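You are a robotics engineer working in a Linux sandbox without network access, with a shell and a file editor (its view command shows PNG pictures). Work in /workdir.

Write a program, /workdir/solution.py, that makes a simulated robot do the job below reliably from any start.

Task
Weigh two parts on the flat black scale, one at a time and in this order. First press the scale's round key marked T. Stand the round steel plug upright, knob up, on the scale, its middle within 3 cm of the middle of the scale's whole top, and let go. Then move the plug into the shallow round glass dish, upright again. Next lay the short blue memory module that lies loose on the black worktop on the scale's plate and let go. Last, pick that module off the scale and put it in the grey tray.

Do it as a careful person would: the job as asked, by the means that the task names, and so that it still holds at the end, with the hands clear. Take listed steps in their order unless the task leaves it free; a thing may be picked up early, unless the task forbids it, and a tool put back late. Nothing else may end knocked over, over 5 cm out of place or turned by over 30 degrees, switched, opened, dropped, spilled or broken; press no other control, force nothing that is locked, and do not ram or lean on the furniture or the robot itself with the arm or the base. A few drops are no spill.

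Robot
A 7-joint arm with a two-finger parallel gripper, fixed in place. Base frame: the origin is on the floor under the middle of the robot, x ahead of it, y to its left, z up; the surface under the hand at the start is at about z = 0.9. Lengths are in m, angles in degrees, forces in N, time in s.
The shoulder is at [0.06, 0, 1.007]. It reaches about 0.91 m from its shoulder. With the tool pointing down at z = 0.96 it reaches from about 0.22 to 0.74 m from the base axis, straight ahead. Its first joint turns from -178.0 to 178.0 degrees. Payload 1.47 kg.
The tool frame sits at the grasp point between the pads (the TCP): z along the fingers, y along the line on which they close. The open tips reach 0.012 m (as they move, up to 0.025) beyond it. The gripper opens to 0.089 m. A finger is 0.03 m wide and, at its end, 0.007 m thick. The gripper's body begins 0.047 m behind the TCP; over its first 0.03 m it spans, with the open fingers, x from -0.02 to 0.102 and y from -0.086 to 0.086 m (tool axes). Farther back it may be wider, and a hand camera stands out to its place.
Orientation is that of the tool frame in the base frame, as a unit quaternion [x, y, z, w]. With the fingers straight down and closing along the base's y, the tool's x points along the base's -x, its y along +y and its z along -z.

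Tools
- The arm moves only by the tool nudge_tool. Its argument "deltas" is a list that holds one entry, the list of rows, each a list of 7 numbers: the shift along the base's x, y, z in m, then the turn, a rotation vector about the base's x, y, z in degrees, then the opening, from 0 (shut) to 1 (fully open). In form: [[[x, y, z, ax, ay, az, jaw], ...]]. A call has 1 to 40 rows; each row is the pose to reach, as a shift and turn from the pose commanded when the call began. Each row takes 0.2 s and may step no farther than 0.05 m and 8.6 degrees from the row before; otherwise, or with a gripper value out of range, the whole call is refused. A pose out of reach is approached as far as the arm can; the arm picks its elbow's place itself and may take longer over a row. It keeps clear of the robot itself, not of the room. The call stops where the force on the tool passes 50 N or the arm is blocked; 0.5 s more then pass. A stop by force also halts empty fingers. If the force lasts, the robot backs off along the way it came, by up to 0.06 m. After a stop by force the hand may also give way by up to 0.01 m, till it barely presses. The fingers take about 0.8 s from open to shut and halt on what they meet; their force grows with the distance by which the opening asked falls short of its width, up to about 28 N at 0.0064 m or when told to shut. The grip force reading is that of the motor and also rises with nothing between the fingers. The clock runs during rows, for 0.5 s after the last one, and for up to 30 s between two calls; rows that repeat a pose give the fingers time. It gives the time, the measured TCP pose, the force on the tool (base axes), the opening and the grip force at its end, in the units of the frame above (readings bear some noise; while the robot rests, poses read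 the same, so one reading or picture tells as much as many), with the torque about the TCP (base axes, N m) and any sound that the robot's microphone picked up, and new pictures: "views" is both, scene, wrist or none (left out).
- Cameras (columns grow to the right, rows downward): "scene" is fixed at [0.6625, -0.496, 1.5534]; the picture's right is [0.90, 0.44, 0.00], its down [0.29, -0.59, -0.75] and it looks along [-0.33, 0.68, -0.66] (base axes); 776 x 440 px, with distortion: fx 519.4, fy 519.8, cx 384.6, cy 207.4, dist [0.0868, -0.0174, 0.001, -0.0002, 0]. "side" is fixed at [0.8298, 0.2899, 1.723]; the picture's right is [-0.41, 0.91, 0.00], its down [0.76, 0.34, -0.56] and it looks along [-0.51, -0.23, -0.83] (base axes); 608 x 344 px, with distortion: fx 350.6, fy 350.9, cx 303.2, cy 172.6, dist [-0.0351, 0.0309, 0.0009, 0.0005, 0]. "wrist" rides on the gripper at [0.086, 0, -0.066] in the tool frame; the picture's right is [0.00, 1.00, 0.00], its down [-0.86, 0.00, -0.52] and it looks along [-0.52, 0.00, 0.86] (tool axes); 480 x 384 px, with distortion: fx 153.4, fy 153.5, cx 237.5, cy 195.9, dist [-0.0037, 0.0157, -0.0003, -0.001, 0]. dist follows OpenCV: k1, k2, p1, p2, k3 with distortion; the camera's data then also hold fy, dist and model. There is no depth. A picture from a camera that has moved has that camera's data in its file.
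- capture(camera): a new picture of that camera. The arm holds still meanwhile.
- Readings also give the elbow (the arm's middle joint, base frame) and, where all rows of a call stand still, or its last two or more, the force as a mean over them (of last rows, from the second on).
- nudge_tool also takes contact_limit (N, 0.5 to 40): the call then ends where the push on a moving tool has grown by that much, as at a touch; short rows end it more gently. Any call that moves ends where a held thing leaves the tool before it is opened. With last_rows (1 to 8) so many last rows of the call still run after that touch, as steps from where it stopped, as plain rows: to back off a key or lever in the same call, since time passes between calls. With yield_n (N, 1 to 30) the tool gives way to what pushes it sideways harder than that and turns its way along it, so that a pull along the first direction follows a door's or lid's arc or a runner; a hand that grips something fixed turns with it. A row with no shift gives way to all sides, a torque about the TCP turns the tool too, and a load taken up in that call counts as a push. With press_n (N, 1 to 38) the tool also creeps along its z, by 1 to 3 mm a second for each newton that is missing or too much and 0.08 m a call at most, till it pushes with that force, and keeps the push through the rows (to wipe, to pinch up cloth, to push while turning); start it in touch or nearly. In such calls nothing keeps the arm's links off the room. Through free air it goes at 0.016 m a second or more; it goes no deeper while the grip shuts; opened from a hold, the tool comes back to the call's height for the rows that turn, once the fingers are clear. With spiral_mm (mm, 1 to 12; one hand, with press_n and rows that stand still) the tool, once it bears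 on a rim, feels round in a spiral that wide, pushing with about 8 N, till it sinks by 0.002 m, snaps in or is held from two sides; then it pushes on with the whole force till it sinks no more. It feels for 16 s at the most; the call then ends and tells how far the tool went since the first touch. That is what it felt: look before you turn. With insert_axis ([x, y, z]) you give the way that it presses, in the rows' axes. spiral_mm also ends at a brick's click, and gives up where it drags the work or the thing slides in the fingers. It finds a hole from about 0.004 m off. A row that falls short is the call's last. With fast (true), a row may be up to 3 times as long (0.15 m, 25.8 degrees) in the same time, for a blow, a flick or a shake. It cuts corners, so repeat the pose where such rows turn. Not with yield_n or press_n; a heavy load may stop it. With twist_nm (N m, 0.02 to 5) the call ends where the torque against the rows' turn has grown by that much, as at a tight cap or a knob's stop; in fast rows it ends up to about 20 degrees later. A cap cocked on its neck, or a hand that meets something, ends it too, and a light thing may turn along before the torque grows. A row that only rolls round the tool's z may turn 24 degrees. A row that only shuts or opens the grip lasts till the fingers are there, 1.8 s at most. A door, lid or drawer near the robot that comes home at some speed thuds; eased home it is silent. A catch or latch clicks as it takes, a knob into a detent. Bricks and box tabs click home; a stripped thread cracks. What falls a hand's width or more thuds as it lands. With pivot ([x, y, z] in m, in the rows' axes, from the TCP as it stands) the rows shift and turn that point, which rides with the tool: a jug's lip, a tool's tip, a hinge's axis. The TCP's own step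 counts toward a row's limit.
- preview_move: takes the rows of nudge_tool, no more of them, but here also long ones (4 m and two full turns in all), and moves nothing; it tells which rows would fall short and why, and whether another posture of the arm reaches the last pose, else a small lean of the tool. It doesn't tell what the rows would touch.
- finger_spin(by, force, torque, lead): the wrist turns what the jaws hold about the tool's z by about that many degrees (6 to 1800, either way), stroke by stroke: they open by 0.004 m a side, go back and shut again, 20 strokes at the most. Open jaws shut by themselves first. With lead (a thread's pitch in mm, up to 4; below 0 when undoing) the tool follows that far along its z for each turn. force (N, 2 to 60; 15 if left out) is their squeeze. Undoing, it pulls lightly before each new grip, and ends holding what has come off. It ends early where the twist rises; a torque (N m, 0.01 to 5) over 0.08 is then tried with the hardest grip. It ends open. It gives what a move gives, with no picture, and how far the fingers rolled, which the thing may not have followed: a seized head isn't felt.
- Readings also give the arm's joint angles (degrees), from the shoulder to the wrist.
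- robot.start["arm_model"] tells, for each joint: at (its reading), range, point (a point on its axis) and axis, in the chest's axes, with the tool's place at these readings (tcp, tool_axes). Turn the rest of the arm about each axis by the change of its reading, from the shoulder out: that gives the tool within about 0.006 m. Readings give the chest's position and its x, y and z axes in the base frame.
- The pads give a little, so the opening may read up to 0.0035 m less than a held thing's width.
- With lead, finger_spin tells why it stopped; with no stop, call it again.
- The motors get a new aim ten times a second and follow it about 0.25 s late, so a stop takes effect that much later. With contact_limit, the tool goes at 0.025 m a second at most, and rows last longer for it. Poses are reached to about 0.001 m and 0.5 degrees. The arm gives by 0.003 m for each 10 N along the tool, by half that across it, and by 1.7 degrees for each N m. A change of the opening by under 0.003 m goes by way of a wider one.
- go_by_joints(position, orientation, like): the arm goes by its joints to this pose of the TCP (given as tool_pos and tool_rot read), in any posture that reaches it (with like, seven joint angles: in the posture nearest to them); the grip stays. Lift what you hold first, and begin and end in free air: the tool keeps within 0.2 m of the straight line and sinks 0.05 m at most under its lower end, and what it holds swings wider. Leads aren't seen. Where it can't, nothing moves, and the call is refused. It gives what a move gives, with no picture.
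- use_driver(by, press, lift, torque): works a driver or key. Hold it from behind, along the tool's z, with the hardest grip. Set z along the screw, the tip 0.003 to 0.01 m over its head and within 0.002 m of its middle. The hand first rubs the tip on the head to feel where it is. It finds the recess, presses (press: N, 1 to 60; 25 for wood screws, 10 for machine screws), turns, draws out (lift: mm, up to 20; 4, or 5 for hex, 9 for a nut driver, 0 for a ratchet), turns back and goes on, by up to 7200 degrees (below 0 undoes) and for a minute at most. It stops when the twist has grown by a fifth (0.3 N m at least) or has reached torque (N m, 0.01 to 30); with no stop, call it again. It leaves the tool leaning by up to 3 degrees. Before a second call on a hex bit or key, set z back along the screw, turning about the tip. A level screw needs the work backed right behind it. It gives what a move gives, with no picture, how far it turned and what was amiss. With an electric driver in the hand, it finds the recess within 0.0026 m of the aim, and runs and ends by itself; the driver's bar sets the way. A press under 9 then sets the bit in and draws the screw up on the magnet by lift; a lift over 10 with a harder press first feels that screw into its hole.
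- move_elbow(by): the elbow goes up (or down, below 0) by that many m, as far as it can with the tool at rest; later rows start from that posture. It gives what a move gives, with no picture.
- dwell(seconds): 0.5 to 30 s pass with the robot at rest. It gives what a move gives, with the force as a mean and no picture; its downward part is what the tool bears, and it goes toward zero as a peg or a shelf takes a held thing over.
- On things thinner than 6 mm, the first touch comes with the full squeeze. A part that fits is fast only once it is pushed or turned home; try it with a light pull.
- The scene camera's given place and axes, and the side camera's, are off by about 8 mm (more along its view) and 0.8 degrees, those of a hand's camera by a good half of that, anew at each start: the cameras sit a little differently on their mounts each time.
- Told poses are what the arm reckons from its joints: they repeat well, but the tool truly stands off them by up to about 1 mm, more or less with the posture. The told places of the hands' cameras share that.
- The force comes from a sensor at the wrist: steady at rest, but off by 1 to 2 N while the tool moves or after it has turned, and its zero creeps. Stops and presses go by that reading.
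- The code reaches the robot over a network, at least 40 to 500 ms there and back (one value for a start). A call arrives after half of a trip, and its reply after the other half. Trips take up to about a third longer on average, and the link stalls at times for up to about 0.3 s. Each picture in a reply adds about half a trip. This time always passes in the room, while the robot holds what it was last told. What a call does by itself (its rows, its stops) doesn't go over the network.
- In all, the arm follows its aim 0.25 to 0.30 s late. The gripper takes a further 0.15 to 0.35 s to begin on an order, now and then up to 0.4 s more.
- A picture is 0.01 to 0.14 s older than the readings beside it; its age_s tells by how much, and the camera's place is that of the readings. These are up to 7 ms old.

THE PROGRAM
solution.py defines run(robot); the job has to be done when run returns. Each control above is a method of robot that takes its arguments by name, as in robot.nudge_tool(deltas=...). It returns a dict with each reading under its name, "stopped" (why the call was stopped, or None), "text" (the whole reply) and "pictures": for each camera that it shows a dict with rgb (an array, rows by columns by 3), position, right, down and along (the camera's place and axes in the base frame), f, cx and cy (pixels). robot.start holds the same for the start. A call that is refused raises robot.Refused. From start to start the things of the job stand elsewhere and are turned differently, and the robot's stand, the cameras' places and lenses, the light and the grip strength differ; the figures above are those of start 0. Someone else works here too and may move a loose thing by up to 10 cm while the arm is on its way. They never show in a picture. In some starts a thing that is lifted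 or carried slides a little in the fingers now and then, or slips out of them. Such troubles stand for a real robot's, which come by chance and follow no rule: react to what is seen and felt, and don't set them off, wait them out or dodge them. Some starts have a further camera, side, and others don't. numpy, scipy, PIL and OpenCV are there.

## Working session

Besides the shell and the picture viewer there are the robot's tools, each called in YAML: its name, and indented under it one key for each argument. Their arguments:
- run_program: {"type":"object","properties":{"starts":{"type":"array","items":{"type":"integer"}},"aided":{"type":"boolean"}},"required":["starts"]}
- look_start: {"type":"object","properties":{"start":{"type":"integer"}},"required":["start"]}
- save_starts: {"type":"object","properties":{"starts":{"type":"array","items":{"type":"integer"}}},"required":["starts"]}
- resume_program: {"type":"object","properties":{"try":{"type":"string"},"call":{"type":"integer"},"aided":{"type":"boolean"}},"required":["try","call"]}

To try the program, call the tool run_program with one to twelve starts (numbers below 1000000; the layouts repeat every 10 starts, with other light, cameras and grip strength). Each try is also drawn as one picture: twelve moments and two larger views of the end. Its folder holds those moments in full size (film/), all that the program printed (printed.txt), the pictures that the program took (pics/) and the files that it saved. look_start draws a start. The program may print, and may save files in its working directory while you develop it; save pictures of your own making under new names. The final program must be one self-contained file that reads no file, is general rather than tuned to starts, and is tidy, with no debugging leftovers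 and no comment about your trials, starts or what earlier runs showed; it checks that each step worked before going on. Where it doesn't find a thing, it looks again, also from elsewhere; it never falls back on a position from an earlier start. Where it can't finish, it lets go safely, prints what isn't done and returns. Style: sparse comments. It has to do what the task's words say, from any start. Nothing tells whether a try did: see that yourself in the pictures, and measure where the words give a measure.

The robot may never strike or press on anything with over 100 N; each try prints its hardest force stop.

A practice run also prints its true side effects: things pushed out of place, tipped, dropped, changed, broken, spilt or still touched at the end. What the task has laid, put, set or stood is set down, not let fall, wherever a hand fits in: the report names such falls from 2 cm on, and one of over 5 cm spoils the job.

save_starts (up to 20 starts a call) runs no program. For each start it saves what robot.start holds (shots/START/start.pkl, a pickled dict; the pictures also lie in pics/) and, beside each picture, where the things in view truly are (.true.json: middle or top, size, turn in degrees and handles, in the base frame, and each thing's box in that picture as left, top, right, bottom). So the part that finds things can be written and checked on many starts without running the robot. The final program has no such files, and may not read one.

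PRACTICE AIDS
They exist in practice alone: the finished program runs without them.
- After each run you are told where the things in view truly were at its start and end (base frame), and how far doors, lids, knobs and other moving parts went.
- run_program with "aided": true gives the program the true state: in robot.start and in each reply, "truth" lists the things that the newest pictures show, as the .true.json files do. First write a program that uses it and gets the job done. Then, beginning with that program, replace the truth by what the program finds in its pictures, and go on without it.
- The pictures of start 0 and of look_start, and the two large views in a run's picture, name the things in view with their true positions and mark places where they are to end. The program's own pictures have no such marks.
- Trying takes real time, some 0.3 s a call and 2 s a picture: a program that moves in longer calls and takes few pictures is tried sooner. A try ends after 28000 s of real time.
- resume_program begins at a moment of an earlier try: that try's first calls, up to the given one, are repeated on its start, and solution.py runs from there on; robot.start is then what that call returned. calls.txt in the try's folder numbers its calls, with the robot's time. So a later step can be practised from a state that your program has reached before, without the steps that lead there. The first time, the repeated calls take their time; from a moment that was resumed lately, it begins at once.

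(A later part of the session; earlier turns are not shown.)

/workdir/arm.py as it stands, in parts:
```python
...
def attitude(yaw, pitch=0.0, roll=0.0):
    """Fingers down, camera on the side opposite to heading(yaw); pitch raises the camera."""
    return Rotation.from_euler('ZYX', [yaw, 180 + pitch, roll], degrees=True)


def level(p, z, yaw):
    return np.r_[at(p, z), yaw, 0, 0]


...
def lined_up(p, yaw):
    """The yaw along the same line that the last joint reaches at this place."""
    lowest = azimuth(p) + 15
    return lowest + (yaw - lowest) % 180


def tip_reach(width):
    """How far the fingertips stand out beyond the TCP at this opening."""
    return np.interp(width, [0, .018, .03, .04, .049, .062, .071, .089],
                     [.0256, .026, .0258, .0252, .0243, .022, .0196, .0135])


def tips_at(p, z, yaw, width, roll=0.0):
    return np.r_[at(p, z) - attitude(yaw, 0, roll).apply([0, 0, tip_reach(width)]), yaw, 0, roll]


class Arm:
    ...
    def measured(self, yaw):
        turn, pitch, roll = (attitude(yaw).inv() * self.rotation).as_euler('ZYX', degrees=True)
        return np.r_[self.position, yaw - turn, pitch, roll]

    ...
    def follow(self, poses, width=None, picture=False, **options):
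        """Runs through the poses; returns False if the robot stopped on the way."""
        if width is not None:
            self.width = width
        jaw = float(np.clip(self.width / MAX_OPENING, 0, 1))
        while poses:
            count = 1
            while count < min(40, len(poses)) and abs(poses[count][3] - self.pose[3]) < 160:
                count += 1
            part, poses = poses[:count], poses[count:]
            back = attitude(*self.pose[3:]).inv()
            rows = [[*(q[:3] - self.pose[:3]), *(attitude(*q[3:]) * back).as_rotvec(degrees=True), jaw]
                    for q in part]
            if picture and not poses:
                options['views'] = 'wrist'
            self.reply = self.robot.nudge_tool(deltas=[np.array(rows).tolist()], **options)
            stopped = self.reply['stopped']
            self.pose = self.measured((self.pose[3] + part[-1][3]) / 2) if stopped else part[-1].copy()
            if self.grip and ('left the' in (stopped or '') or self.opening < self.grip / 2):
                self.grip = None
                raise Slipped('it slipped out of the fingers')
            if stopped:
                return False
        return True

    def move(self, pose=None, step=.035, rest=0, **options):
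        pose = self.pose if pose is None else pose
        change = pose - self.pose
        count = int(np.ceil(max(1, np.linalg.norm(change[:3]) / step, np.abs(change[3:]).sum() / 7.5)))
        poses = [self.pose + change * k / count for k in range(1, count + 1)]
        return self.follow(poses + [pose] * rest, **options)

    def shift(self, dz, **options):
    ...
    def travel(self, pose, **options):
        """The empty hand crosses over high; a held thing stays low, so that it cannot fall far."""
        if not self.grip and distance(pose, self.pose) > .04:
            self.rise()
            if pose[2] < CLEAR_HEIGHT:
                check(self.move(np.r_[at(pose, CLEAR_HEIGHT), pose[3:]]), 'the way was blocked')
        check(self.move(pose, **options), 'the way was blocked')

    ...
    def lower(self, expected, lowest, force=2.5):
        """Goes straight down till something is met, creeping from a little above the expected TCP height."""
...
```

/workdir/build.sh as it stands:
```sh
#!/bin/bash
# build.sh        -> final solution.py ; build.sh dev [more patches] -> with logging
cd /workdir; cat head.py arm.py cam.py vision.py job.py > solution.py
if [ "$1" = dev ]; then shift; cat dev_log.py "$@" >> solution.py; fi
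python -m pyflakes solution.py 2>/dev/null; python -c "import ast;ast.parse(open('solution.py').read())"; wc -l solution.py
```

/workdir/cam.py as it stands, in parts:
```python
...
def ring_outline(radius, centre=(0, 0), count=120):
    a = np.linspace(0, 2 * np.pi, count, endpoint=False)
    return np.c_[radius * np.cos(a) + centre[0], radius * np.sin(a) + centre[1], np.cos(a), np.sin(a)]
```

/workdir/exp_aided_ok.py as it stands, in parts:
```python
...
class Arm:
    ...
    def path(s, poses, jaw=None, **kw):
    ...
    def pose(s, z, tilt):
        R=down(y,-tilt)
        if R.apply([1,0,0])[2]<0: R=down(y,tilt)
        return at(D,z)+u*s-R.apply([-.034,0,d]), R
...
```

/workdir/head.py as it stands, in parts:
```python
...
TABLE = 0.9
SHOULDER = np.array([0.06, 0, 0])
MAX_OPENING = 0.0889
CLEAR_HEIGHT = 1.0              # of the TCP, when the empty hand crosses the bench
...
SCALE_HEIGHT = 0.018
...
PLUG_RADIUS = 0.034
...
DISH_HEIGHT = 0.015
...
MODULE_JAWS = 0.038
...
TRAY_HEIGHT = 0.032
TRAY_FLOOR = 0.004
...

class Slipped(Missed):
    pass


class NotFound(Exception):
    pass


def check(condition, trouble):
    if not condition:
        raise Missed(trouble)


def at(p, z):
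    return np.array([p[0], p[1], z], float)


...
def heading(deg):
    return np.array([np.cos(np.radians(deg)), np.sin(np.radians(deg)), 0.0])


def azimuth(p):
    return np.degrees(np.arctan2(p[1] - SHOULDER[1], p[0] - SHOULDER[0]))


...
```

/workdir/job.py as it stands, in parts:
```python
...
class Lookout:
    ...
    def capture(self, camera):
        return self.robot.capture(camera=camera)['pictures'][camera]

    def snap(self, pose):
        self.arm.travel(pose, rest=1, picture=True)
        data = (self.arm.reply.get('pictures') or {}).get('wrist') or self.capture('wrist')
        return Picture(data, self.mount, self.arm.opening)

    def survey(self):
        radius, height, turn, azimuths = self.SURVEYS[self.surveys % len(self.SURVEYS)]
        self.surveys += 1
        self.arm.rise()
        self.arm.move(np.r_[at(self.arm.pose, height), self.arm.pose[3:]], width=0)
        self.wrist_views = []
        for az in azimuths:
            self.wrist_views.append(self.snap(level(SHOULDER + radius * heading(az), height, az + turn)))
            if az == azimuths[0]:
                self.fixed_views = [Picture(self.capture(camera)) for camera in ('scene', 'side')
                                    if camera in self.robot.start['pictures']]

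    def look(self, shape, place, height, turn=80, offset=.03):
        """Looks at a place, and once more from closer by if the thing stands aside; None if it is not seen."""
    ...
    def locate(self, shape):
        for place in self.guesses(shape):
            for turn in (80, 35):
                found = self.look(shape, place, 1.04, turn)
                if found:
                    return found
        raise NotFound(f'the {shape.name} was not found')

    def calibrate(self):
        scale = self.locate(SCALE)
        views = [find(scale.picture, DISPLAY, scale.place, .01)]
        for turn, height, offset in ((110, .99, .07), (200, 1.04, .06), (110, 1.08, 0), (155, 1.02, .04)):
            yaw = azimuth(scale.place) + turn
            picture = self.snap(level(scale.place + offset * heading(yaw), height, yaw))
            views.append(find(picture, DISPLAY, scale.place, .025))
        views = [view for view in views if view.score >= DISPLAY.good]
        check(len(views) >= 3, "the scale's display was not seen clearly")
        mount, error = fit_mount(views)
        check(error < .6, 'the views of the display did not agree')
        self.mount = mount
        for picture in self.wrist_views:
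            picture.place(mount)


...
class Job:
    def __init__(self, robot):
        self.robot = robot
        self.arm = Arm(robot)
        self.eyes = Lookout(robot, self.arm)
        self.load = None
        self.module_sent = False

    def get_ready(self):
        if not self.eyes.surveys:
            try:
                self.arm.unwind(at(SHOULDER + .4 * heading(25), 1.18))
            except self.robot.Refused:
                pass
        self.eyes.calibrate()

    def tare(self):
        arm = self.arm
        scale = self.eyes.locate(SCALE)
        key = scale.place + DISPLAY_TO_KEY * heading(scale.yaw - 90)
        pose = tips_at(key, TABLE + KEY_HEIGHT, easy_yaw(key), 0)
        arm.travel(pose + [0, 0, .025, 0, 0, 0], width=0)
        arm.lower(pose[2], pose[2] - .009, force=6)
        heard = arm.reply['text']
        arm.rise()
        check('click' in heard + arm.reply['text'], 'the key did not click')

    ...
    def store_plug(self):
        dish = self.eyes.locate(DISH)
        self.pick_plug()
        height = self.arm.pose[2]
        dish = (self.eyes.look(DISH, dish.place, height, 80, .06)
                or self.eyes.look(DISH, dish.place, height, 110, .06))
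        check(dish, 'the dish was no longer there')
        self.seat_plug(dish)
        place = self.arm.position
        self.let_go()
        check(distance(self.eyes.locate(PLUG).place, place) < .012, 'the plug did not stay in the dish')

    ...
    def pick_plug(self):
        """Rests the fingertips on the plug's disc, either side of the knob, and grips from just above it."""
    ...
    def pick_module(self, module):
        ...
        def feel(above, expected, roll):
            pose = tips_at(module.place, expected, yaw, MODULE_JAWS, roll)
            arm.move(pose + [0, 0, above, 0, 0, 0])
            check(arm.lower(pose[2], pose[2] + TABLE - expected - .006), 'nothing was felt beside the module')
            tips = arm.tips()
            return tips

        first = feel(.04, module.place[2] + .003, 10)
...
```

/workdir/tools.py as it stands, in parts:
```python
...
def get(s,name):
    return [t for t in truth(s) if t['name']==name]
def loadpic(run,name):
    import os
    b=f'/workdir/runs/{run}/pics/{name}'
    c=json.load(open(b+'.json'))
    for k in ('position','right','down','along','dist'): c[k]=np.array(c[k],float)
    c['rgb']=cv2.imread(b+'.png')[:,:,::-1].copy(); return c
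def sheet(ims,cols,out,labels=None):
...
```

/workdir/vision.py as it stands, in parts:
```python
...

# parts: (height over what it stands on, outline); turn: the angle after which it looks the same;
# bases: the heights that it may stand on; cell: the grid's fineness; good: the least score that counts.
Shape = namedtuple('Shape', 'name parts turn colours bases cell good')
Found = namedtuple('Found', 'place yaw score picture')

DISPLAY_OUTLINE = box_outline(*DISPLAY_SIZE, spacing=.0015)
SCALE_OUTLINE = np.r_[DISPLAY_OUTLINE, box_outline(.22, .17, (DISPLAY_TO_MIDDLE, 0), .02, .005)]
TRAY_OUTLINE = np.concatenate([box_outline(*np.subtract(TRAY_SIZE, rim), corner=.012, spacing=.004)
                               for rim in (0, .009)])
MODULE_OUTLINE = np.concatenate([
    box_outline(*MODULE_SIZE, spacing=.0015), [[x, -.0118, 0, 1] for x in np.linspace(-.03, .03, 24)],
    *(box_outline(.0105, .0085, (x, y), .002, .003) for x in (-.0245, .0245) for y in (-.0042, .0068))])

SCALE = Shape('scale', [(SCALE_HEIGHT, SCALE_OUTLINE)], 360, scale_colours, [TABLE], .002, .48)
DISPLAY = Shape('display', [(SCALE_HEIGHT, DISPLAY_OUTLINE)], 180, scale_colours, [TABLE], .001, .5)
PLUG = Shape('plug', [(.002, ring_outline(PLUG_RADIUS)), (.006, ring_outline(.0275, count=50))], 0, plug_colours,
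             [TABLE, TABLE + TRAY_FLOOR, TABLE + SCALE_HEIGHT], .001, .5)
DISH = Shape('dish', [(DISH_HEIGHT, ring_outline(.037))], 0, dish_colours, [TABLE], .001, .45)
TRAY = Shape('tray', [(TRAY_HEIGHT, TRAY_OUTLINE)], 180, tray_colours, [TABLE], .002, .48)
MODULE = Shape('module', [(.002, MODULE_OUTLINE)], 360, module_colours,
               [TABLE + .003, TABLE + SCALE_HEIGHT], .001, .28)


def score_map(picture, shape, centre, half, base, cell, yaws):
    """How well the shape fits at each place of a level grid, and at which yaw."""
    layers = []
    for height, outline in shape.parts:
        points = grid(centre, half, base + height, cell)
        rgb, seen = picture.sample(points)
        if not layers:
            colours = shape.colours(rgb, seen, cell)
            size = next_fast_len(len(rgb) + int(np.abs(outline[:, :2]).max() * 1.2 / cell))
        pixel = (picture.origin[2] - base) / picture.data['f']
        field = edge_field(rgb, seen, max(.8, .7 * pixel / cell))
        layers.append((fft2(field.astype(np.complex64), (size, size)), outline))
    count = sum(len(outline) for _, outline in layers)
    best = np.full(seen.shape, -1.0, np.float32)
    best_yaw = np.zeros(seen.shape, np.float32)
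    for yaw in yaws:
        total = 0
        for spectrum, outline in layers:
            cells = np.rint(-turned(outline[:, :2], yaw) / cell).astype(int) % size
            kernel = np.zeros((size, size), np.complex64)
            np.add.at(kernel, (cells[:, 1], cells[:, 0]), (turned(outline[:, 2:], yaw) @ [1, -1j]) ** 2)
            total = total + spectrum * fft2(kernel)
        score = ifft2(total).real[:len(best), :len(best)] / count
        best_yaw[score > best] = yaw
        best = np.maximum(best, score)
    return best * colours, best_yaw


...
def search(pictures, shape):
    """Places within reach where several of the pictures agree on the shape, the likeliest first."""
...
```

resume_program:
  try: "007_start8"
  call: 66

```text
start 8: the program ran to its end; ended at 162 s after 1 calls; force stops 0; side effects: none; picture: runs/008_start8/film.png
truly, at the start (base frame, m): bench scale tare button middle [0.685, -0.1, 0.919], slid to -0.0 (shut 0.0, open 0.002); plug middle [0.485, 0.049, 0.913], turned -34.0 degrees; bench scale pan top [0.72, 0.013, 0.918], turned -45.0 degrees; glass dish middle [0.251, 0.292, 0.907], turned -13.0 degrees; laptop memory module middle [0.702, 0.268, 0.905], turned 117.0 degrees; laptop tray middle [0.523, 0.214, 0.916], turned -40.0 degrees; bench scale middle [0.707, 0.0, 0.909], turned -45.0 degrees
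truly, at the end (base frame, m): plug middle [0.243, 0.298, 0.917], turned 22.0 degrees; bench scale pan top [0.72, 0.013, 0.918], turned -45.0 degrees; glass dish middle [0.243, 0.298, 0.907], turned -14.0 degrees; laptop memory module middle [0.702, 0.268, 0.905], turned 117.0 degrees; laptop tray middle [0.523, 0.214, 0.916], turned -40.0 degrees; memory module middle [0.701, 0.291, 0.902], turned -54.0 degrees; thick silicone tubing middle [0.794, 0.343, 0.969]; memory module middle [0.705, 0.332, 0.901], turned -54.0 degrees; thick silicone tubing middle [0.867, 0.33, 1.023]; white tube clamp middle [0.826, 0.374, 0.988], turned to -0.0 degrees (shut 0.0, open 60.0); thin PTFE tubing middle [0.678, 0.428, 0.972]; luer socket middle [0.847, 0.365, 1.102], turned -41.0 degrees; thin PTFE tubing middle [0.788, 0.408, 1.154]; luer collar middle [0.718, 0.442, 1.136], turned -46.0 degrees; laptop memory module middle [0.483, 0.223, 0.905], turned -33.0 degrees; luer socket middle [0.72, 0.441, 1.145], turned -46.0 degrees
truly, parts that move: bench scale tare button slides from 0 (shut) to 2 (open) mm: -0 at the start, -0 to 1.5 on the way, -0 at the end; white tube clamp turns from 0 (shut) to 60 (open) degrees: -0 at the start, -0 to -0 on the way, -0 at the end; tube clamp catch slides from 0 (shut) to 5 (open) mm: -0 at the start, -0 to -0 on the way, -0 at the end; right reagent cupboard door turns from 0 (shut) to 108 (open) degrees: 0 at the start, 0 to 0 on the way, 0 at the end; pump power switch turns from -14 (shut) to 14 (open) degrees: 14 at the start, 14 to 14 on the way, 14 at the end
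[ 6.5500e-01 -3.3000e-02  1.0400e+00  7.3992e+01  3.2100e-01  4.5000e-02] [3.3, 24.9, -8.9, 72.2, 3.4, 83.1, 100.9]
[  0.693   0.301   1.04  103.025   0.      0.   ]
time_s: 162.0
tool_pos: [0.6836, 0.2249, 1.0396]
tool_rot: [0.746, -0.666, 0.002, -0.002]
force: [-0.1, -0.2, 0.0]
moment: [0.03, -0.02, 0.0]
opening: 0.0439
gripper_force: 0.0
joint angles: [20.0, 53.8, -0.4, 23.9, 0.2, 102.0, 103.2]
elbow: [0.3122, 0.0908, 1.1369]
out of reach, approached as far as the arm can: row 8 (row 8: the arm is stretched; short by 0.01 m and 1.0 degrees)
joints allow a turn about the tool's z of: [70.0, -280.0]
chest position: [0.0001, -0.0001, 1.0067]
chest axes: [[1.0, 0.0, 0.0], [0.0, 1.0, 0.0], [0.0, 0.0, 1.0]]
{'stopped': None, 'time_s': 162.0, 'tool_pos': [0.6836, 0.2249, 1.0396], 'tool_rot': [0.746, -0.666, 0.002, -0.002], 'force': [-0.1, -0.2, 0.0], 'moment': [0.03, -0.02, 0.0], 'opening': 0.0439, 'gripper_force': 0.0, 'joint angles': [20.0, 53.8, -0.4, 23.9, 0.2, 102.0, 103.2], 'elbow': [0.3122, 0.0908, 1.1369], 'out of reach, approached as far as the arm can': 'row 8 (row 8: the arm is stretched; short by 0.01 m and 1.0 degrees)', "joints allow a turn about the tool's z of": [70.0, -280.0], 'chest position': [0.0001, -0.0001, 1.0067], 'chest axes': [[1.0, 0.0, 0.0], [0.0, 1.0, 0.0], [0.0, 0.0, 1.0]]}
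```

```bash
cd /workdir; grep -H -E "^h |^grip|inhand laptop" runs/006_start*/printed.txt | cut -c1-150 | awk 'c[substr($0,1,16)]++<3'; for s in 7 9; do sed -n '/weigh_module/,$p' runs/007_start$s/log.txt | cut -c1-170; done
```

```text
runs/006_start0/printed.txt:h [0.89871184 0.9029425 ] 5.0822167067113675
runs/006_start0/printed.txt:grip 0.0301
runs/006_start0/printed.txt:   inhand laptop memory module [-1.4  0.  23. ] 3 117.0 0.0301
runs/006_start1/printed.txt:h [0.89826605 0.90229886] 4.846348089302206
runs/006_start1/printed.txt:grip 0.03
runs/006_start1/printed.txt:   inhand laptop memory module [ 0.4 -0.  21.8] 4 117.0 0.03
runs/006_start3/printed.txt:h [0.89717795 0.90254843] 6.435406759051337
runs/006_start3/printed.txt:grip 0.03
runs/006_start3/printed.txt:   inhand laptop memory module [-0.4  0.  20.9] 4 117.0 0.03
runs/006_start4/printed.txt:h [0.8984388  0.90242511] 4.790881929977001
runs/006_start4/printed.txt:grip 0.0299
runs/006_start4/printed.txt:   inhand laptop memory module [-0.6 -0.5 22. ] 2 117.0 0.0299
runs/006_start5/printed.txt:h [0.89876256 0.90275073] 4.793091521641787
runs/006_start5/printed.txt:grip 0.03
runs/006_start5/printed.txt:   inhand laptop memory module [-0.9 -0.3 22.3] 3 117.0 0.03
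runs/006_start6/printed.txt:h [0.90185885 0.90315478] 1.5625796356352366
runs/006_start6/printed.txt:grip 0.03
runs/006_start6/printed.txt:   inhand laptop memory module [-0.7 -0.8 23.3] 0 117.0 0.03
[166] STEP weigh_module
[170]   find scale [0.577 0.01  0.9  ] y45 s0.72 d1 err 1.6
[170]   search module [[0.626, 0.344]]
[179]   find module [0.631 0.339 0.903] y116 s0.47 d7 err 0.5
[184]   find module [0.631 0.339 0.903] y117 s0.45 d1 err 0.0
[194]     stop stopped in row 22: the force [0.6259, 0.3276, 0.9281, 116.1911, -0.3603, 9.908] tips [0.8987 0.9064]
[199]     stop stopped in row 6: the force  [0.6337, 0.3394, 0.931, 117.1933, -0.1993, -7.3748] tips [0.9083 0.9026]
[206]     stop stopped in row 15: the force [0.6289, 0.3381, 0.9264, 117.2586, 0.1841, 4.5432] tips [0.8991 0.9026]
[207]     grasp 0.0299
[220]     stop stopped in row 21: the force [0.6504, 0.0832, 0.9428, 88.3792, -0.0799, -0.0822] tips [0.917 0.917]
[229]   find module [0.651 0.083 0.918] y88 s0.55 d1 err 0.9
[232]   find scale [0.577 0.01  0.9  ] y45 s0.72 d0 err 1.6
[232] STEP store_module
[232]   search tray [[0.476, 0.261]]
[236]   find tray [0.481 0.252 0.9  ] y135 s0.64 d10 err 3.0
[239]   find module [0.651 0.084 0.918] y88 s0.56 d1 err 1.1
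[242]   find module [0.651 0.084 0.918] y88 s0.64 d0 err 1.1
[252]     stop stopped in row 18: the force [0.6459, 0.0845, 0.9459, 88.3049, -0.1467, 9.8952] tips [0.9165 0.9242]
[259]     stop stopped in row 10: the force [0.6555, 0.0834, 0.9458, 88.1224, -0.0854, -9.6566] tips [0.924  0.9165]
[265]     stop stopped in row 15: the force [0.6508, 0.084, 0.9421, 88.7035, 0.0819, -0.0801] tips [0.9168 0.9167]
[266]     grasp 0.0299
[274]   find tray [0.481 0.258 0.9  ] y135 s0.53 d6 err 3.0
[285]     stop stopped in row 18: the force [0.5104, 0.2281, 0.9289, 134.9718, -0.0439, 0.1058] tips [0.9031 0.9031]
[292]   find module [0.511 0.228 0.903] y136 s0.53 d1 err 0.4
[294]   find tray [0.481 0.252 0.9  ] y135 s0.63 d6 err 3.0
[171] STEP weigh_module
[176]   find scale [ 0.54  -0.095  0.9  ] y45 s0.76 d1 err 0.7
[176]   search module [[0.592, 0.226]]
[185]   find module [0.595 0.233 0.903] y117 s0.51 d8 err 1.1
[188]   find module [0.594 0.234 0.903] y117 s0.52 d1 err 1.8
[199]     stop stopped in row 23: the force [0.5909, 0.2326, 0.9281, 117.1827, 0.0201, 10.0972] tips [0.8986 0.9066]
[205]     stop stopped in row 6: the force  [0.5989, 0.2354, 0.9321, 117.3244, -0.212, -9.8012] tips [0.9104 0.9027]
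[212]     stop stopped in row 14: the force [0.5921, 0.2329, 0.9264, 116.9121, 0.0126, 4.5782] tips [0.8991 0.9027]
[213]     grasp 0.03
[226]     stop stopped in row 20: the force [0.6139, -0.0212, 0.9426, 77.982, 0.0, -0.0] tips [0.9168 0.9168]
[236]   find module [ 0.613 -0.022  0.918] y78 s0.64 d1 err 0.7
[238]   find scale [ 0.541 -0.095  0.9  ] y46 s0.74 d1 err 0.8
[238] STEP store_module
[238]   search tray [[0.443, 0.144]]
[243]   find tray [0.449 0.15  0.9  ] y136 s0.66 d8 err 4.1
[246]   find module [ 0.613 -0.021  0.918] y78 s0.64 d1 err 1.0
[250]   find module [ 0.613 -0.021  0.918] y78 s0.68 d0 err 1.4
[260]     stop stopped in row 18: the force [0.6079, -0.0204, 0.9458, 78.4307, 0.0273, 10.1926] tips [0.9163 0.9242]
[267]     stop stopped in row 11: the force [0.6179, -0.0222, 0.9461, 78.1943, 0.1389, -10.0204] tips [0.9245 0.9166]
[273]     stop stopped in row 15: the force [0.6122, -0.0211, 0.9421, 78.0711, -0.0337, 0.3223] tips [0.9166 0.9169]
[274]     grasp 0.03
[280]   find tray [0.445 0.146 0.9  ] y135 s0.57 d6 err 3.0
[292]     stop stopped in row 20: the force [0.475, 0.1168, 0.9288, 135.2274, -0.0872, 0.2118] tips [0.9029 0.9031]
[300]   find module [0.475 0.117 0.903] y136 s0.57 d0 err 1.3
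[302]   find tray [0.449 0.15  0.9  ] y136 s0.65 d6 err 4.1
```

```bash
cd /workdir; python - <<'EOF'
s=open('head.py').read()
s=s.replace('''SHOULDER = np.array([0.06, 0, 0])
''','''SHOULDER = np.array([0.06, 0, 1.007])
ARM_LENGTH = 0.644              # from the shoulder to the wrist, short of full stretch
WRIST_TO_TCP = (0.247, 0.076)   # along the tool, and outward across it
''')
s=s.replace('''class Slipped(Missed):
    pass
''','''class Slipped(Missed):
    pass


class FellShort(Missed):
    pass
''')
open('head.py','w').write(s)

s=open('arm.py').read()
s=s.replace('''def tips_at(p, z, yaw, width, roll=0.0):
    return np.r_[at(p, z) - attitude(yaw, 0, roll).apply([0, 0, tip_reach(width)]), yaw, 0, roll]
''','''def reachable(pose, beyond=0.0):
    """The TCP's pose that puts a point `beyond` it at this pose, leaning outward if the arm is too short."""
    out = heading(azimuth(pose))
    cos, sin, _ = heading(pose[3] - azimuth(pose))
    for lean in np.arange(0, 25, .25):
        angles = pose[3:] + [0, -lean * cos, lean * sin]
        along = attitude(*angles).apply([0, 0, 1])
        across = out - (out @ along) * along
        tcp = pose[:3] - beyond * along
        wrist = tcp - WRIST_TO_TCP[0] * along - WRIST_TO_TCP[1] * across / np.linalg.norm(across)
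        if np.linalg.norm(wrist - SHOULDER) <= ARM_LENGTH:
            break
    return np.r_[tcp, angles]


def tips_at(p, z, yaw, width, roll=0.0):
    return reachable(np.r_[at(p, z), yaw, 0, roll], tip_reach(width))
''')
s=s.replace('''            stopped = self.reply['stopped']
            self.pose = self.measured((self.pose[3] + part[-1][3]) / 2) if stopped else part[-1].copy()
            if self.grip and ('left the' in (stopped or '') or self.opening < self.grip / 2):
                self.grip = None
                raise Slipped('it slipped out of the fingers')
            if stopped:
                return False
        return True
''','''            stopped = self.reply['stopped']
            reached = self.measured((self.pose[3] + part[-1][3]) / 2)
            short = np.any(np.abs(reached - part[-1]) > [.004] * 3 + [3] * 3)
            self.pose = reached if stopped or short else part[-1].copy()
            if self.grip and ('left the' in (stopped or '') or self.opening < self.grip / 2):
                self.grip = None
                raise Slipped('it slipped out of the fingers')
            if stopped:
                return False
            if short:
                raise FellShort('the arm could not reach the place')
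        return True
'''.replace("> [.004] * 3 + [3] * 3)","> np.repeat([.004, 3], 3))"))
s=s.replace('''        pose = self.pose if pose is None else pose
        change = pose - self.pose
        count = int(np.ceil(max(1, np.linalg.norm(change[:3]) / step, np.abs(change[3:]).sum() / 7.5)))
        poses = [self.pose + change * k / count for k in range(1, count + 1)]
        return self.follow(poses + [pose] * rest, **options)
''','''        if pose is None:
            return self.follow([self.pose], **options)
        change = reachable(pose) - self.pose
        count = int(np.ceil(max(1, np.linalg.norm(change[:3]) / step, np.abs(change[3:]).sum() / 6.5)))
        poses = [reachable(self.pose + change * k / count) for k in range(1, count + 1)]
        return self.follow(poses + poses[-1:] * rest, **options)
''')
open('arm.py','w').write(s)

s=open('job.py').read()
s=s.replace('''        self.arm.travel(pose, rest=1, picture=True)
        data = (self.arm.reply.get('pictures') or {}).get('wrist') or self.capture('wrist')
''','''        try:
            self.arm.travel(pose, rest=1, picture=True)
        except FellShort:
            pass
        data = (self.arm.reply.get('pictures') or {}).get('wrist') or self.capture('wrist')
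''')
s=s.replace('''            pose = tips_at(module.place, expected, yaw, MODULE_JAWS, roll)
            arm.move(pose + [0, 0, above, 0, 0, 0])
            check(arm.lower(pose[2], pose[2] + TABLE - expected - .006), 'nothing was felt beside the module')
            tips = arm.tips()
            return tips
''','''            arm.move(tips_at(module.place, expected + above, yaw, MODULE_JAWS, roll))
            height = arm.pose[2] - above
            check(arm.lower(height, height + TABLE - expected - .006), 'nothing was felt beside the module')
            return arm.tips()
''')
open('job.py','w').write(s)
EOF
python - <<'EOF'
import os; os.chdir('/workdir')
from tools import *
exec(''.join(open(f+'.py').read() for f in ('head','arm','cam','vision')))
for rel in (20,94,180):
    p=np.array([.702,.268,0]); q=reachable(level(p,1.04,azimuth(p)+rel)); print(q.round(3),attitude(*q[3:]).apply([0,0,1]).round(3),heading(azimuth(p)).round(2))
print(tips_at(p,.915,117,.038,-10).round(3),tips_at(p,.91,117,.038,4.5).round(3))
ims=[loadpic('007_start8',n)['rgb'] for n in [os.path.basename(f)[:-4] for f in sorted(glob.glob('runs/007_start8/pics/*wrist.png'))][16:20]]
sheet(ims,2,'v/a.png')
EOF
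./build.sh dev
```

```text
[ 0.702  0.268  1.04  42.658 -7.752  2.822] [ 0.132  0.055 -0.99 ] [0.92 0.39 0.  ]
[  0.702   0.268   1.04  116.658   0.575   8.23 ] [ 0.132  0.055 -0.99 ] [0.92 0.39 0.  ]
[  0.702   0.268   1.04  202.658   8.25    0.   ] [ 0.132  0.055 -0.99 ] [0.92 0.39 0.  ]
[  0.702   0.268   0.94  117.      0.795   0.47 ] [  0.7     0.267   0.935 117.      0.      4.5  ]
898 solution.py
```

View /workdir/v/a.png

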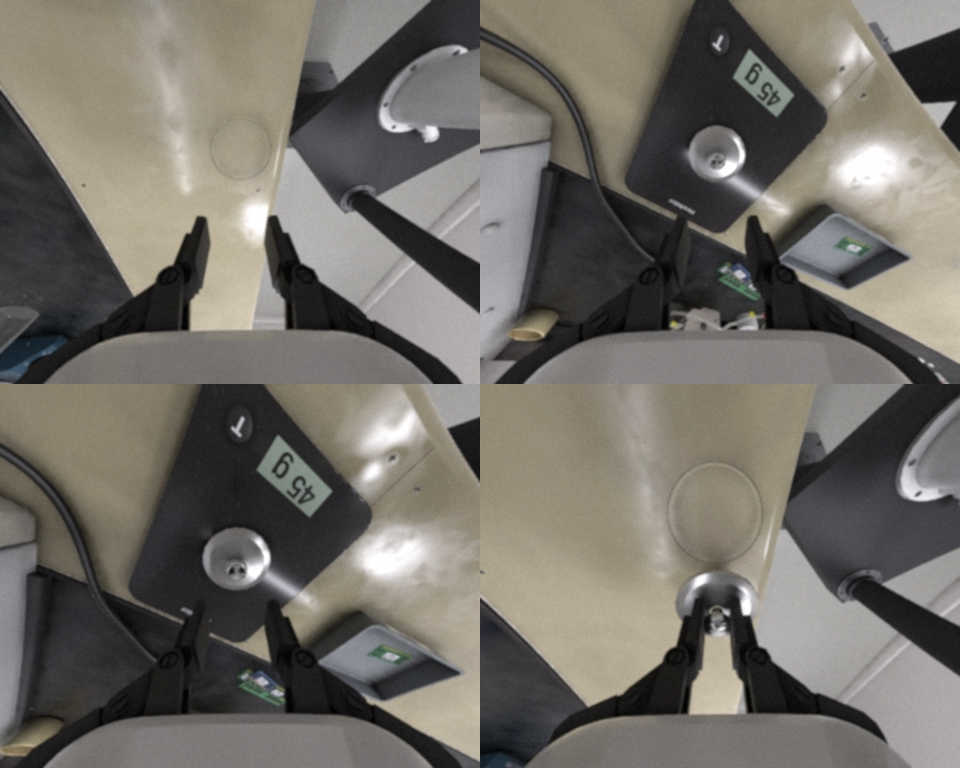

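```bash
cd /workdir; python - <<'EOF'
s=open('vision.py').read()
a=s.index("# parts: (height"); b=s.index("Found = namedtuple")
s=s[:a]+'''# parts: (height over what it stands on, outline); turn: the angle after which it looks the same;
# bases: the heights that it may stand on; good: the least score that counts; view: the TCP's height for a look
Shape = namedtuple('Shape', 'name parts turn colours bases cell good view')
'''+s[b:]
a=s.index("SCALE = Shape("); b=s.index("def score_map")
s=s[:a]+'''SCALE = Shape('scale', [(SCALE_HEIGHT, SCALE_OUTLINE)], 360, scale_colours,
              bases=[TABLE], cell=.002, good=.48, view=1.04)
DISPLAY = SCALE._replace(name='display', parts=[(SCALE_HEIGHT, DISPLAY_OUTLINE)], turn=180, cell=.001)
PLUG = Shape('plug', [(.002, ring_outline(PLUG_RADIUS)), (.006, ring_outline(.0275, count=50))], 0, plug_colours,
             bases=[TABLE, TABLE + TRAY_FLOOR, TABLE + SCALE_HEIGHT], cell=.001, good=.5, view=1.02)
DISH = Shape('dish', [(DISH_HEIGHT, ring_outline(.037))], 0, dish_colours,
             bases=[TABLE], cell=.001, good=.43, view=1.0)
TRAY = Shape('tray', [(TRAY_HEIGHT, TRAY_OUTLINE)], 180, tray_colours,
             bases=[TABLE], cell=.002, good=.48, view=1.04)
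MODULE = Shape('module', [(.002, MODULE_OUTLINE)], 360, module_colours,
               bases=[TABLE + .003, TABLE + SCALE_HEIGHT], cell=.001, good=.28, view=1.02)


'''+s[b:]
open('vision.py','w').write(s)
s=open('job.py').read()
s=s.replace("self.look(shape, place, 1.04, turn)","self.look(shape, place, shape.view, turn)")
s=s.replace('''        dish = self.eyes.locate(DISH)
        self.pick_plug()
        height = self.arm.pose[2]
        dish = (self.eyes.look(DISH, dish.place, height, 80, .06)
                or self.eyes.look(DISH, dish.place, height, 110, .06))
''','''        dish = self.eyes.locate(DISH)
        self.pick_plug()
        height, turn = self.arm.pose[2], lined_up(dish.place, self.along_bench) - azimuth(dish.place)
        dish = (self.eyes.look(DISH, dish.place, height, turn, .06)
                or self.eyes.look(DISH, dish.place, height, turn + 20, .07))
''')
s=s.replace('''        self.module_sent = False
''','''        self.along_bench = None
''')
s=s.replace('''        self.eyes.calibrate()

''','''        scale = self.eyes.locate(SCALE)
        self.along_bench = scale.yaw + 90
        self.eyes.calibrate(scale)

''')
s=s.replace('''    def calibrate(self):
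        scale = self.locate(SCALE)
''','''    def calibrate(self, scale):
''')
s=s.replace("level(SHOULDER + radius * heading(az), height, az + turn)","level(SHOULDER + radius * heading(az), height, az + turn)")
open('job.py','w').write(s)
EOF
./build.sh dev
cat > lg.sh <<'EOF'
#!/bin/bash
# lg.sh RUN : compact stats of the dev logs of a run
cd /workdir; python - "$@" <<'PY'
import sys,re,glob,collections
for pre in sys.argv[1:]:
  for f in sorted(glob.glob(f'runs/{pre}_start*/log.txt')):
    S=collections.defaultdict(list); E=collections.defaultdict(list); ev=[]; step=''
    for l in open(f):
        m=re.search(r'find (\w+).* s(-?[\d.]+) d(\d+) ?(?:err ([\d.]+))?',l)
        if m:
            S[m[1]].append(float(m[2]))
            if m[4] and step!='get_ready': E[m[1]].append(float(m[4]))
            if int(m[3])>25: ev.append(f'{step}:{m[1]} aside {m[3]} s{m[2]}')
        if 'STEP' in l: step=l.split()[-1]
        if 'MISS' in l or 'SLIP' in l: ev.append(step+':'+l.strip()[:70])
        if 'mount' in l: ev.append('cal'+l.split()[-1])
    print(f.split('/')[1],' '.join(f"{k[:4]} {min(v):.2f}"+(f"/{max(E[k]):.0f}mm" if E[k] else '') for k,v in S.items()),ev)
PY
EOF
chmod +x lg.sh
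```

```text
902 solution.py
```

run_program:
  starts: [8,0,3,4]
  aided: true

```text
start 8: the program ran to its end; ended at 277 s after 119 calls; force stops 0; side effects: none; picture: runs/009_start8/film.png
truly, at the start (base frame, m): bench scale tare button middle [0.685, -0.1, 0.919], slid to -0.0 (shut 0.0, open 0.002); plug middle [0.485, 0.049, 0.913], turned -34.0 degrees; bench scale pan top [0.72, 0.013, 0.918], turned -45.0 degrees; glass dish middle [0.251, 0.292, 0.907], turned -13.0 degrees; laptop memory module middle [0.702, 0.268, 0.905], turned 117.0 degrees; laptop tray middle [0.523, 0.214, 0.916], turned -40.0 degrees; bench scale middle [0.707, 0.0, 0.909], turned -45.0 degrees
truly, at the end (base frame, m): bench scale tare button middle [0.685, -0.1, 0.919], slid to -0.0 (shut 0.0, open 0.002); plug middle [0.243, 0.297, 0.917], turned 17.0 degrees; bench scale pan top [0.72, 0.013, 0.918], turned -45.0 degrees; glass dish middle [0.244, 0.297, 0.907], turned -13.0 degrees; laptop memory module middle [0.55, 0.186, 0.906], turned 140.0 degrees; laptop tray middle [0.523, 0.214, 0.916], turned -40.0 degrees; laptop memory module middle [0.483, 0.223, 0.905], turned -33.0 degrees; memory module middle [0.697, 0.289, 0.902], turned -54.0 degrees; memory module middle [0.705, 0.332, 0.901], turned -54.0 degrees; thin PTFE tubing middle [0.678, 0.428, 0.972]; flow cell middle [0.634, 0.453, 0.943], turned -67.0 degrees; thick silicone tubing middle [0.794, 0.343, 0.969]; bench scale middle [0.707, 0.0, 0.909], turned -45.0 degrees; thick silicone tubing middle [0.737, 0.421, 0.937]; luer collar middle [0.747, 0.429, 1.007], turned -49.0 degrees; luer socket middle [0.75, 0.43, 1.016], turned -49.0 degrees
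truly, parts that move: bench scale tare button slides from 0 (shut) to 2 (open) mm: -0 at the start, -0 to 1.5 on the way, -0 at the end; white tube clamp turns from 0 (shut) to 60 (open) degrees: -0 at the start, -0 to -0 on the way, -0 at the end; pump power switch turns from -14 (shut) to 14 (open) degrees: 14 at the start, 14 to 14 on the way, 14 at the end; tube clamp catch slides from 0 (shut) to 5 (open) mm: -0 at the start, -0 to -0 on the way, -0 at the end; run key slides from 0 (shut) to 2 (open) mm: -0 at the start, -0 to -0 on the way, -0 at the end; reverse key slides from 0 (shut) to 2 (open) mm: -0 at the start, -0 to -0 on the way, -0 at the end
SLIP [0.5507 0.1879 0.9321]
All steps are done.

start 0: the program ran to its end; ended at 311 s after 132 calls; force stops 0; side effects: none; picture: runs/009_start0/film.png
truly, at the start (base frame, m): bench scale tare button middle [0.579, -0.135, 0.919], slid to -0.0 (shut 0.0, open 0.002); plug middle [0.38, 0.026, 0.913], turned -108.0 degrees; bench scale pan top [0.614, -0.023, 0.918], turned -45.0 degrees; glass dish middle [0.362, 0.291, 0.907], turned 13.0 degrees; laptop memory module middle [0.596, 0.233, 0.905], turned 117.0 degrees; laptop tray middle [0.476, 0.162, 0.916], turned 146.0 degrees; white vent plug middle [0.46, 0.53, 1.014], turned -45.0 degrees; white vent plug middle [0.502, 0.5, 1.034], turned -45.0 degrees; blue ported cap middle [0.513, 0.501, 0.976], turned -45.0 degrees; blue ported cap middle [0.469, 0.54, 0.966], turned -45.0 degrees; memory module middle [0.422, 0.48, 0.933], turned -71.0 degrees; bluish PTFE tubing middle [0.523, 0.547, 1.047]; memory module middle [0.394, 0.495, 0.919], turned -71.0 degrees; memory module middle [0.407, 0.491, 0.919],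 turned -71.0 degrees; memory module middle [0.432, 0.485, 0.92], turned -71.0 degrees; slotted board rack middle [0.418, 0.493, 0.915], turned -71.0 degrees
truly, at the end (base frame, m): bench scale tare button middle [0.579, -0.135, 0.919], slid to -0.0 (shut 0.0, open 0.002); plug middle [0.358, 0.299, 0.917], turned -59.0 degrees; bench scale pan top [0.614, -0.023, 0.918], turned -45.0 degrees; glass dish middle [0.358, 0.298, 0.907], turned 15.0 degrees; laptop memory module middle [0.444, 0.182, 0.906], turned 146.0 degrees; laptop tray middle [0.476, 0.162, 0.916], turned 146.0 degrees; laptop memory module middle [0.516, 0.157, 0.905], turned 153.0 degrees; memory module middle [0.591, 0.254, 0.902], turned -55.0 degrees; memory module middle [0.599, 0.297, 0.901], turned -54.0 degrees; thin PTFE tubing middle [0.572, 0.393, 0.972]; thick silicone tubing middle [0.688, 0.308, 0.969]; flow cell middle [0.527, 0.418, 0.943], turned -67.0 degrees; luer collar middle [0.641, 0.394, 1.007], turned -49.0 degrees; thick silicone tubing middle [0.631, 0.386, 0.937]; thick silicone tubing middle [0.603, 0.425, 1.087]; bench scale middle [0.601, -0.035, 0.909], turned -45.0 degrees
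truly, parts that move: bench scale tare button slides from 0 (shut) to 2 (open) mm: -0 at the start, -0 to 1.5 on the way, -0 at the end; white tube clamp turns from 0 (shut) to 60 (open) degrees: -0 at the start, -0 to -0 on the way, -0 at the end; pump power switch turns from -14 (shut) to 14 (open) degrees: 14 at the start, 14 to 14 on the way, 14 at the end; tube clamp catch slides from 0 (shut) to 5 (open) mm: -0 at the start, -0 to -0 on the way, -0 at the end
All steps are done.

start 3: the program ran to its end; ended at 277 s after 121 calls; force stops 0; side effects: none; picture: runs/009_start3/film.png
truly, at the start (base frame, m): bench scale tare button middle [0.65, -0.064, 0.919], slid to -0.0 (shut 0.0, open 0.002); plug middle [0.501, 0.059, 0.913], turned -129.0 degrees; bench scale pan top [0.684, 0.048, 0.918], turned -45.0 degrees; glass dish middle [0.334, 0.26, 0.907], turned -64.0 degrees; laptop memory module middle [0.666, 0.304, 0.905], turned 117.0 degrees; laptop tray middle [0.516, 0.219, 0.916], turned -45.0 degrees; laptop memory module middle [0.478, 0.231, 0.905], turned -38.0 degrees; bench scale middle [0.672, 0.036, 0.909], turned -45.0 degrees
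truly, at the end (base frame, m): bench scale tare button middle [0.65, -0.064, 0.919], slid to -0.0 (shut 0.0, open 0.002); plug middle [0.328, 0.265, 0.917], turned -81.0 degrees; bench scale pan top [0.684, 0.048, 0.918], turned -45.0 degrees; glass dish middle [0.328, 0.265, 0.907], turned -65.0 degrees; laptop memory module middle [0.543, 0.191, 0.906], turned 135.0 degrees; laptop tray middle [0.516, 0.219, 0.916], turned -45.0 degrees; laptop memory module middle [0.478, 0.231, 0.905], turned -38.0 degrees; memory module middle [0.662, 0.325, 0.901], turned -54.0 degrees; memory module middle [0.669, 0.368, 0.901], turned -54.0 degrees; thin PTFE tubing middle [0.642, 0.464, 0.972]; flow cell middle [0.598, 0.489, 0.943], turned -66.0 degrees; luer socket middle [0.676, 0.474, 1.048], turned -38.0 degrees; luer collar middle [0.678, 0.479, 1.056], turned -38.0 degrees; thick silicone tubing middle [0.758, 0.379, 0.969]; luer collar middle [0.711, 0.465, 1.007], turned -49.0 degrees; bench scale middle [0.672, 0.036, 0.909], turned -45.0 degrees
truly, parts that move: bench scale tare button slides from 0 (shut) to 2 (open) mm: -0 at the start, -0 to 1.5 on the way, -0 at the end; white tube clamp turns from 0 (shut) to 60 (open) degrees: -0 at the start, -0 to -0 on the way, -0 at the end; right reagent cupboard door turns from 0 (shut) to 108 (open) degrees: 0 at the start, 0 to 0 on the way, 0 at the end; tube clamp catch slides from 0 (shut) to 5 (open) mm: -0 at the start, -0 to -0 on the way, -0 at the end
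All steps are done.

start 4: the program ran to its end; ended at 308 s after 140 calls; force stops 0; side effects: laptop memory module was let fall 4 cm into its place; picture: runs/009_start4/film.png
truly, at the start (base frame, m): bench scale tare button middle [0.615, -0.17, 0.919], slid to -0.0 (shut 0.0, open 0.002); plug middle [0.418, -0.019, 0.913], turned 57.0 degrees; bench scale pan top [0.649, -0.058, 0.918], turned -45.0 degrees; glass dish middle [0.268, 0.231, 0.907], turned -164.0 degrees; laptop memory module middle [0.631, 0.198, 0.905], turned 117.0 degrees; laptop tray middle [0.496, 0.127, 0.916], turned -26.0 degrees; laptop memory module middle [0.455, 0.126, 0.905], turned -19.0 degrees; memory module middle [0.63, 0.221, 0.902], turned -54.0 degrees; luer collar middle [0.647, 0.372, 1.136], turned -46.0 degrees; memory module middle [0.634, 0.262, 0.901], turned -54.0 degrees; flow cell middle [0.563, 0.383, 0.943], turned -66.0 degrees; bench scale middle [0.636, -0.07, 0.909], turned -45.0 degrees; thick silicone tubing middle [0.638, 0.39, 1.087]; memory module middle [0.458, 0.445, 0.933], turned -71.0 degrees; white vent plug middle [0.537, 0.464, 1.034], turned -45.0 degrees; thin PTFE tubing middle [0.717, 0.337, 1.154]
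truly, at the end (base frame, m): bench scale tare button middle [0.615, -0.17, 0.919], slid to -0.0 (shut 0.0, open 0.002); plug middle [0.263, 0.239, 0.917], turned 113.0 degrees; bench scale pan top [0.649, -0.058, 0.918], turned -45.0 degrees; glass dish middle [0.264, 0.239, 0.907], turned -162.0 degrees; laptop memory module middle [0.522, 0.128, 0.906], turned 70.0 degrees; laptop tray middle [0.496, 0.127, 0.916], turned -26.0 degrees; laptop memory module middle [0.455, 0.126, 0.905], turned -19.0 degrees; memory module middle [0.625, 0.219, 0.902], turned -54.0 degrees; memory module middle [0.634, 0.262, 0.901], turned -54.0 degrees; flow cell middle [0.563, 0.383, 0.943], turned -66.0 degrees; thick silicone tubing middle [0.723, 0.273, 0.969]; thick silicone tubing middle [0.666, 0.351, 0.937]; thick silicone tubing middle [0.638, 0.39, 1.087]; luer collar middle [0.647, 0.372, 1.136], turned -46.0 degrees; white vent plug middle [0.624, 0.417, 1.008], turned -45.0 degrees; thick silicone tubing middle [0.695, 0.371, 0.978]
truly, parts that move: bench scale tare button slides from 0 (shut) to 2 (open) mm: -0 at the start, -0 to 1.5 on the way, -0 at the end; white tube clamp turns from 0 (shut) to 60 (open) degrees: -0 at the start, -0 to -0 on the way, -0 at the end; pump power switch turns from -14 (shut) to 14 (open) degrees: 14 at the start, 14 to 14 on the way, 14 at the end; tube clamp catch slides from 0 (shut) to 5 (open) mm: -0 at the start, -0 to -0 on the way, -0 at the end; run key slides from 0 (shut) to 2 (open) mm: -0 at the start, -0 to -0 on the way, -0 at the end; zero key slides from 0 (shut) to 2 (open) mm: -0 at the start, -0 to -0 on the way, -0 at the end
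SLIP [0.6331 0.1351 0.9673]
SLIP [0.5199 0.144  0.969 ]
All steps are done.
```

```bash
cd /workdir; ./lg.sh 009; sed -n '/weigh_module/,$p' runs/009_start8/log.txt | cut -c1-170;  sed -n '/weigh_module/,$p' runs/009_start4/log.txt | cut -c1-170
```

```text
009_start0 scal 0.43/2mm disp 0.78 plug 0.68/2mm dish 0.41/2mm modu 0.42/2mm tray 0.54/3mm ['cal0.16']
009_start3 scal 0.68/1mm disp 0.90 plug 0.69/2mm dish 0.63/2mm modu 0.48/2mm tray 0.54/3mm ['cal0.15', 'weigh_plug:plug aside 58 s0.70']
009_start4 scal 0.58/1mm disp 0.80 plug 0.60/2mm dish 0.57/2mm modu 0.47/1mm tray 0.66/3mm ['cal0.22', 'weigh_module:[198] SLIP [0.6331 0.1351 0.9673] 0.0', 'weigh_module:module aside 27 s0.51', 'store_module:[300] SLIP [0.5199 0.144  0.969 ] 0.0']
009_start8 scal 0.64/1mm disp 0.92 plug 0.64/2mm dish 0.48/2mm modu 0.47/2mm tray 0.52/5mm ['cal0.21', 'store_module:[268] SLIP [0.5507 0.1879 0.9321] 0.0']
[156] STEP weigh_module
[161]   find scale [ 0.646 -0.061  0.9  ] y45 s0.69 d1 err 0.7
[161]   search module [[0.7, 0.272]]
[169]   find module [0.701 0.268 0.903] y117 s0.47 d4 err 1.0
[172]   find module [0.7   0.268 0.903] y116 s0.48 d1 err 1.6
[182]     stop stopped in row 23: the force [0.6967, 0.2664, 0.9285, 116.4095, 0.073, 9.8971] tips [0.8991 0.9068]
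[189]     stop stopped in row 13: the force [0.7006, 0.2691, 0.9285, 116.4983, 0.4874, 0.3016] tips [0.903  0.9033]
[195]     stop stopped in row 16: the force [0.6979, 0.2676, 0.9266, 116.4949, 0.1074, 5.0514] tips [0.8991 0.9031]
[196]     grasp 0.0299
[208]     stop stopped in row 20: the force [0.719, 0.0126, 0.9431, 81.3268, -0.0746, -0.0869] tips [0.9173 0.9173]
[217]   find module [0.718 0.012 0.918] y82 s0.59 d1 err 1.2
[219]   find scale [ 0.646 -0.061  0.9  ] y45 s0.67 d0 err 0.7
[219] STEP store_module
[219]   search tray [[0.524, 0.219]]
[224]   find tray [0.525 0.215 0.9  ] y140 s0.63 d4 err 2.2
[227]   find module [0.718 0.012 0.918] y82 s0.59 d0 err 1.2
[230]   find module [0.718 0.012 0.918] y82 s0.64 d0 err 1.5
[239]     stop stopped in row 17: the force [0.7141, 0.0134, 0.9463, 81.6069, 0.085, 9.9316] tips [0.9169 0.9246]
[246]     stop stopped in row 13: the force [0.7201, 0.0107, 0.9452, 81.3706, -0.3452, -6.2054] tips [0.9221 0.9172]
[252]     stop stopped in row 15: the force [0.7173, 0.0122, 0.9426, 81.7257, -0.3468, 0.3] tips [0.9171 0.9174]
[253]     grasp 0.0299
[259]   find tray [0.518 0.215 0.9  ] y140 s0.52 d7 err 5.1
[268] SLIP [0.5507 0.1879 0.9321] 0.0
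[276]   find tray [0.526 0.215 0.9  ] y140 s0.65 d8 err 3.2
[277]   find module [0.549 0.186 0.903] y140 s0.53 d2 err 0.9
[155] STEP weigh_module
[159]   find scale [ 0.576 -0.131  0.9  ] y45 s0.61 d0 err 0.8
[159]   search module [[0.638, 0.198]]
[167]   find module [0.631 0.198 0.903] y116 s0.47 d7 err 0.5
[172]   find module [0.631 0.198 0.903] y116 s0.48 d0 err 0.0
[182]     stop stopped in row 24: the force [0.627, 0.1953, 0.9279, 116.5505, -0.4272, 9.8563] tips [0.8985 0.9063]
[187]     stop stopped in row 4: the force  [0.6353, 0.2005, 0.9316, 116.5211, 0.0898, -9.5277] tips [0.9098 0.9023]
[193]     stop stopped in row 15: the force [0.6293, 0.197, 0.9264, 116.5866, 0.278, 4.3491] tips [0.8992 0.9026]
[194]     grasp 0.0299
[198] SLIP [0.6331 0.1351 0.9673] 0.0
[207]   find scale [ 0.576 -0.131  0.9  ] y45 s0.59 d0 err 0.8
[210]   find module [0.646 0.159 0.903] y98 s0.51 d27 err 0.6
[212]   find module [0.646 0.159 0.903] y98 s0.52 d0 err 1.1
[215]   find module [0.646 0.16  0.903] y98 s0.55 d1 err 0.8
[224]     stop stopped in row 18: the force [0.6414, 0.1596, 0.9318, 98.589, -0.4674, 10.0415] tips [0.9023 0.9102]
[231]     stop stopped in row 12: the force [0.6501, 0.1607, 0.9309, 98.5465, -0.0155, -10.0052] tips [0.9093 0.9014]
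[237]     stop stopped in row 15: the force [0.6456, 0.1594, 0.9275, 98.5993, 0.0887, -0.9819] tips [0.9025 0.9017]
[238]     grasp 0.0299
[250]     stop stopped in row 18: the force [0.6497, -0.0566, 0.9425, 74.1522, -0.0691, -0.0914] tips [0.9167 0.9167]
[259]   find module [ 0.65  -0.056  0.918] y73 s0.64 d1 err 0.2
[261]   find scale [ 0.576 -0.131  0.9  ] y45 s0.59 d0 err 0.8
[261] STEP store_module
[261]   search tray [[0.503, 0.126]]
[266]   find tray [0.496 0.125 0.9  ] y154 s0.66 d7 err 2.0
[268]   find module [ 0.65  -0.056  0.918] y73 s0.63 d0 err 0.3
[271]   find module [ 0.65  -0.056  0.918] y73 s0.66 d1 err 0.4
[281]     stop stopped in row 19: the force [0.6462, -0.055, 0.9454, 73.7607, 0.0248, 9.592] tips [0.9161 0.9236]
[288]     stop stopped in row 11: the force [0.655, -0.0571, 0.9454, 73.1821, -0.0685, -9.5238] tips [0.9236 0.9161]
[293]     stop stopped in row 15: the force [0.6495, -0.055, 0.9418, 73.1673, 0.1395, -0.3889] tips [0.9166 0.9163]
[295]     grasp 0.0299
[300] SLIP [0.5199 0.144  0.969 ] 0.0
[306]   find tray [0.498 0.129 0.9  ] y154 s0.66 d4 err 2.8
[308]   find module [0.522 0.129 0.903] y69 s0.54 d15 err 1.1
```

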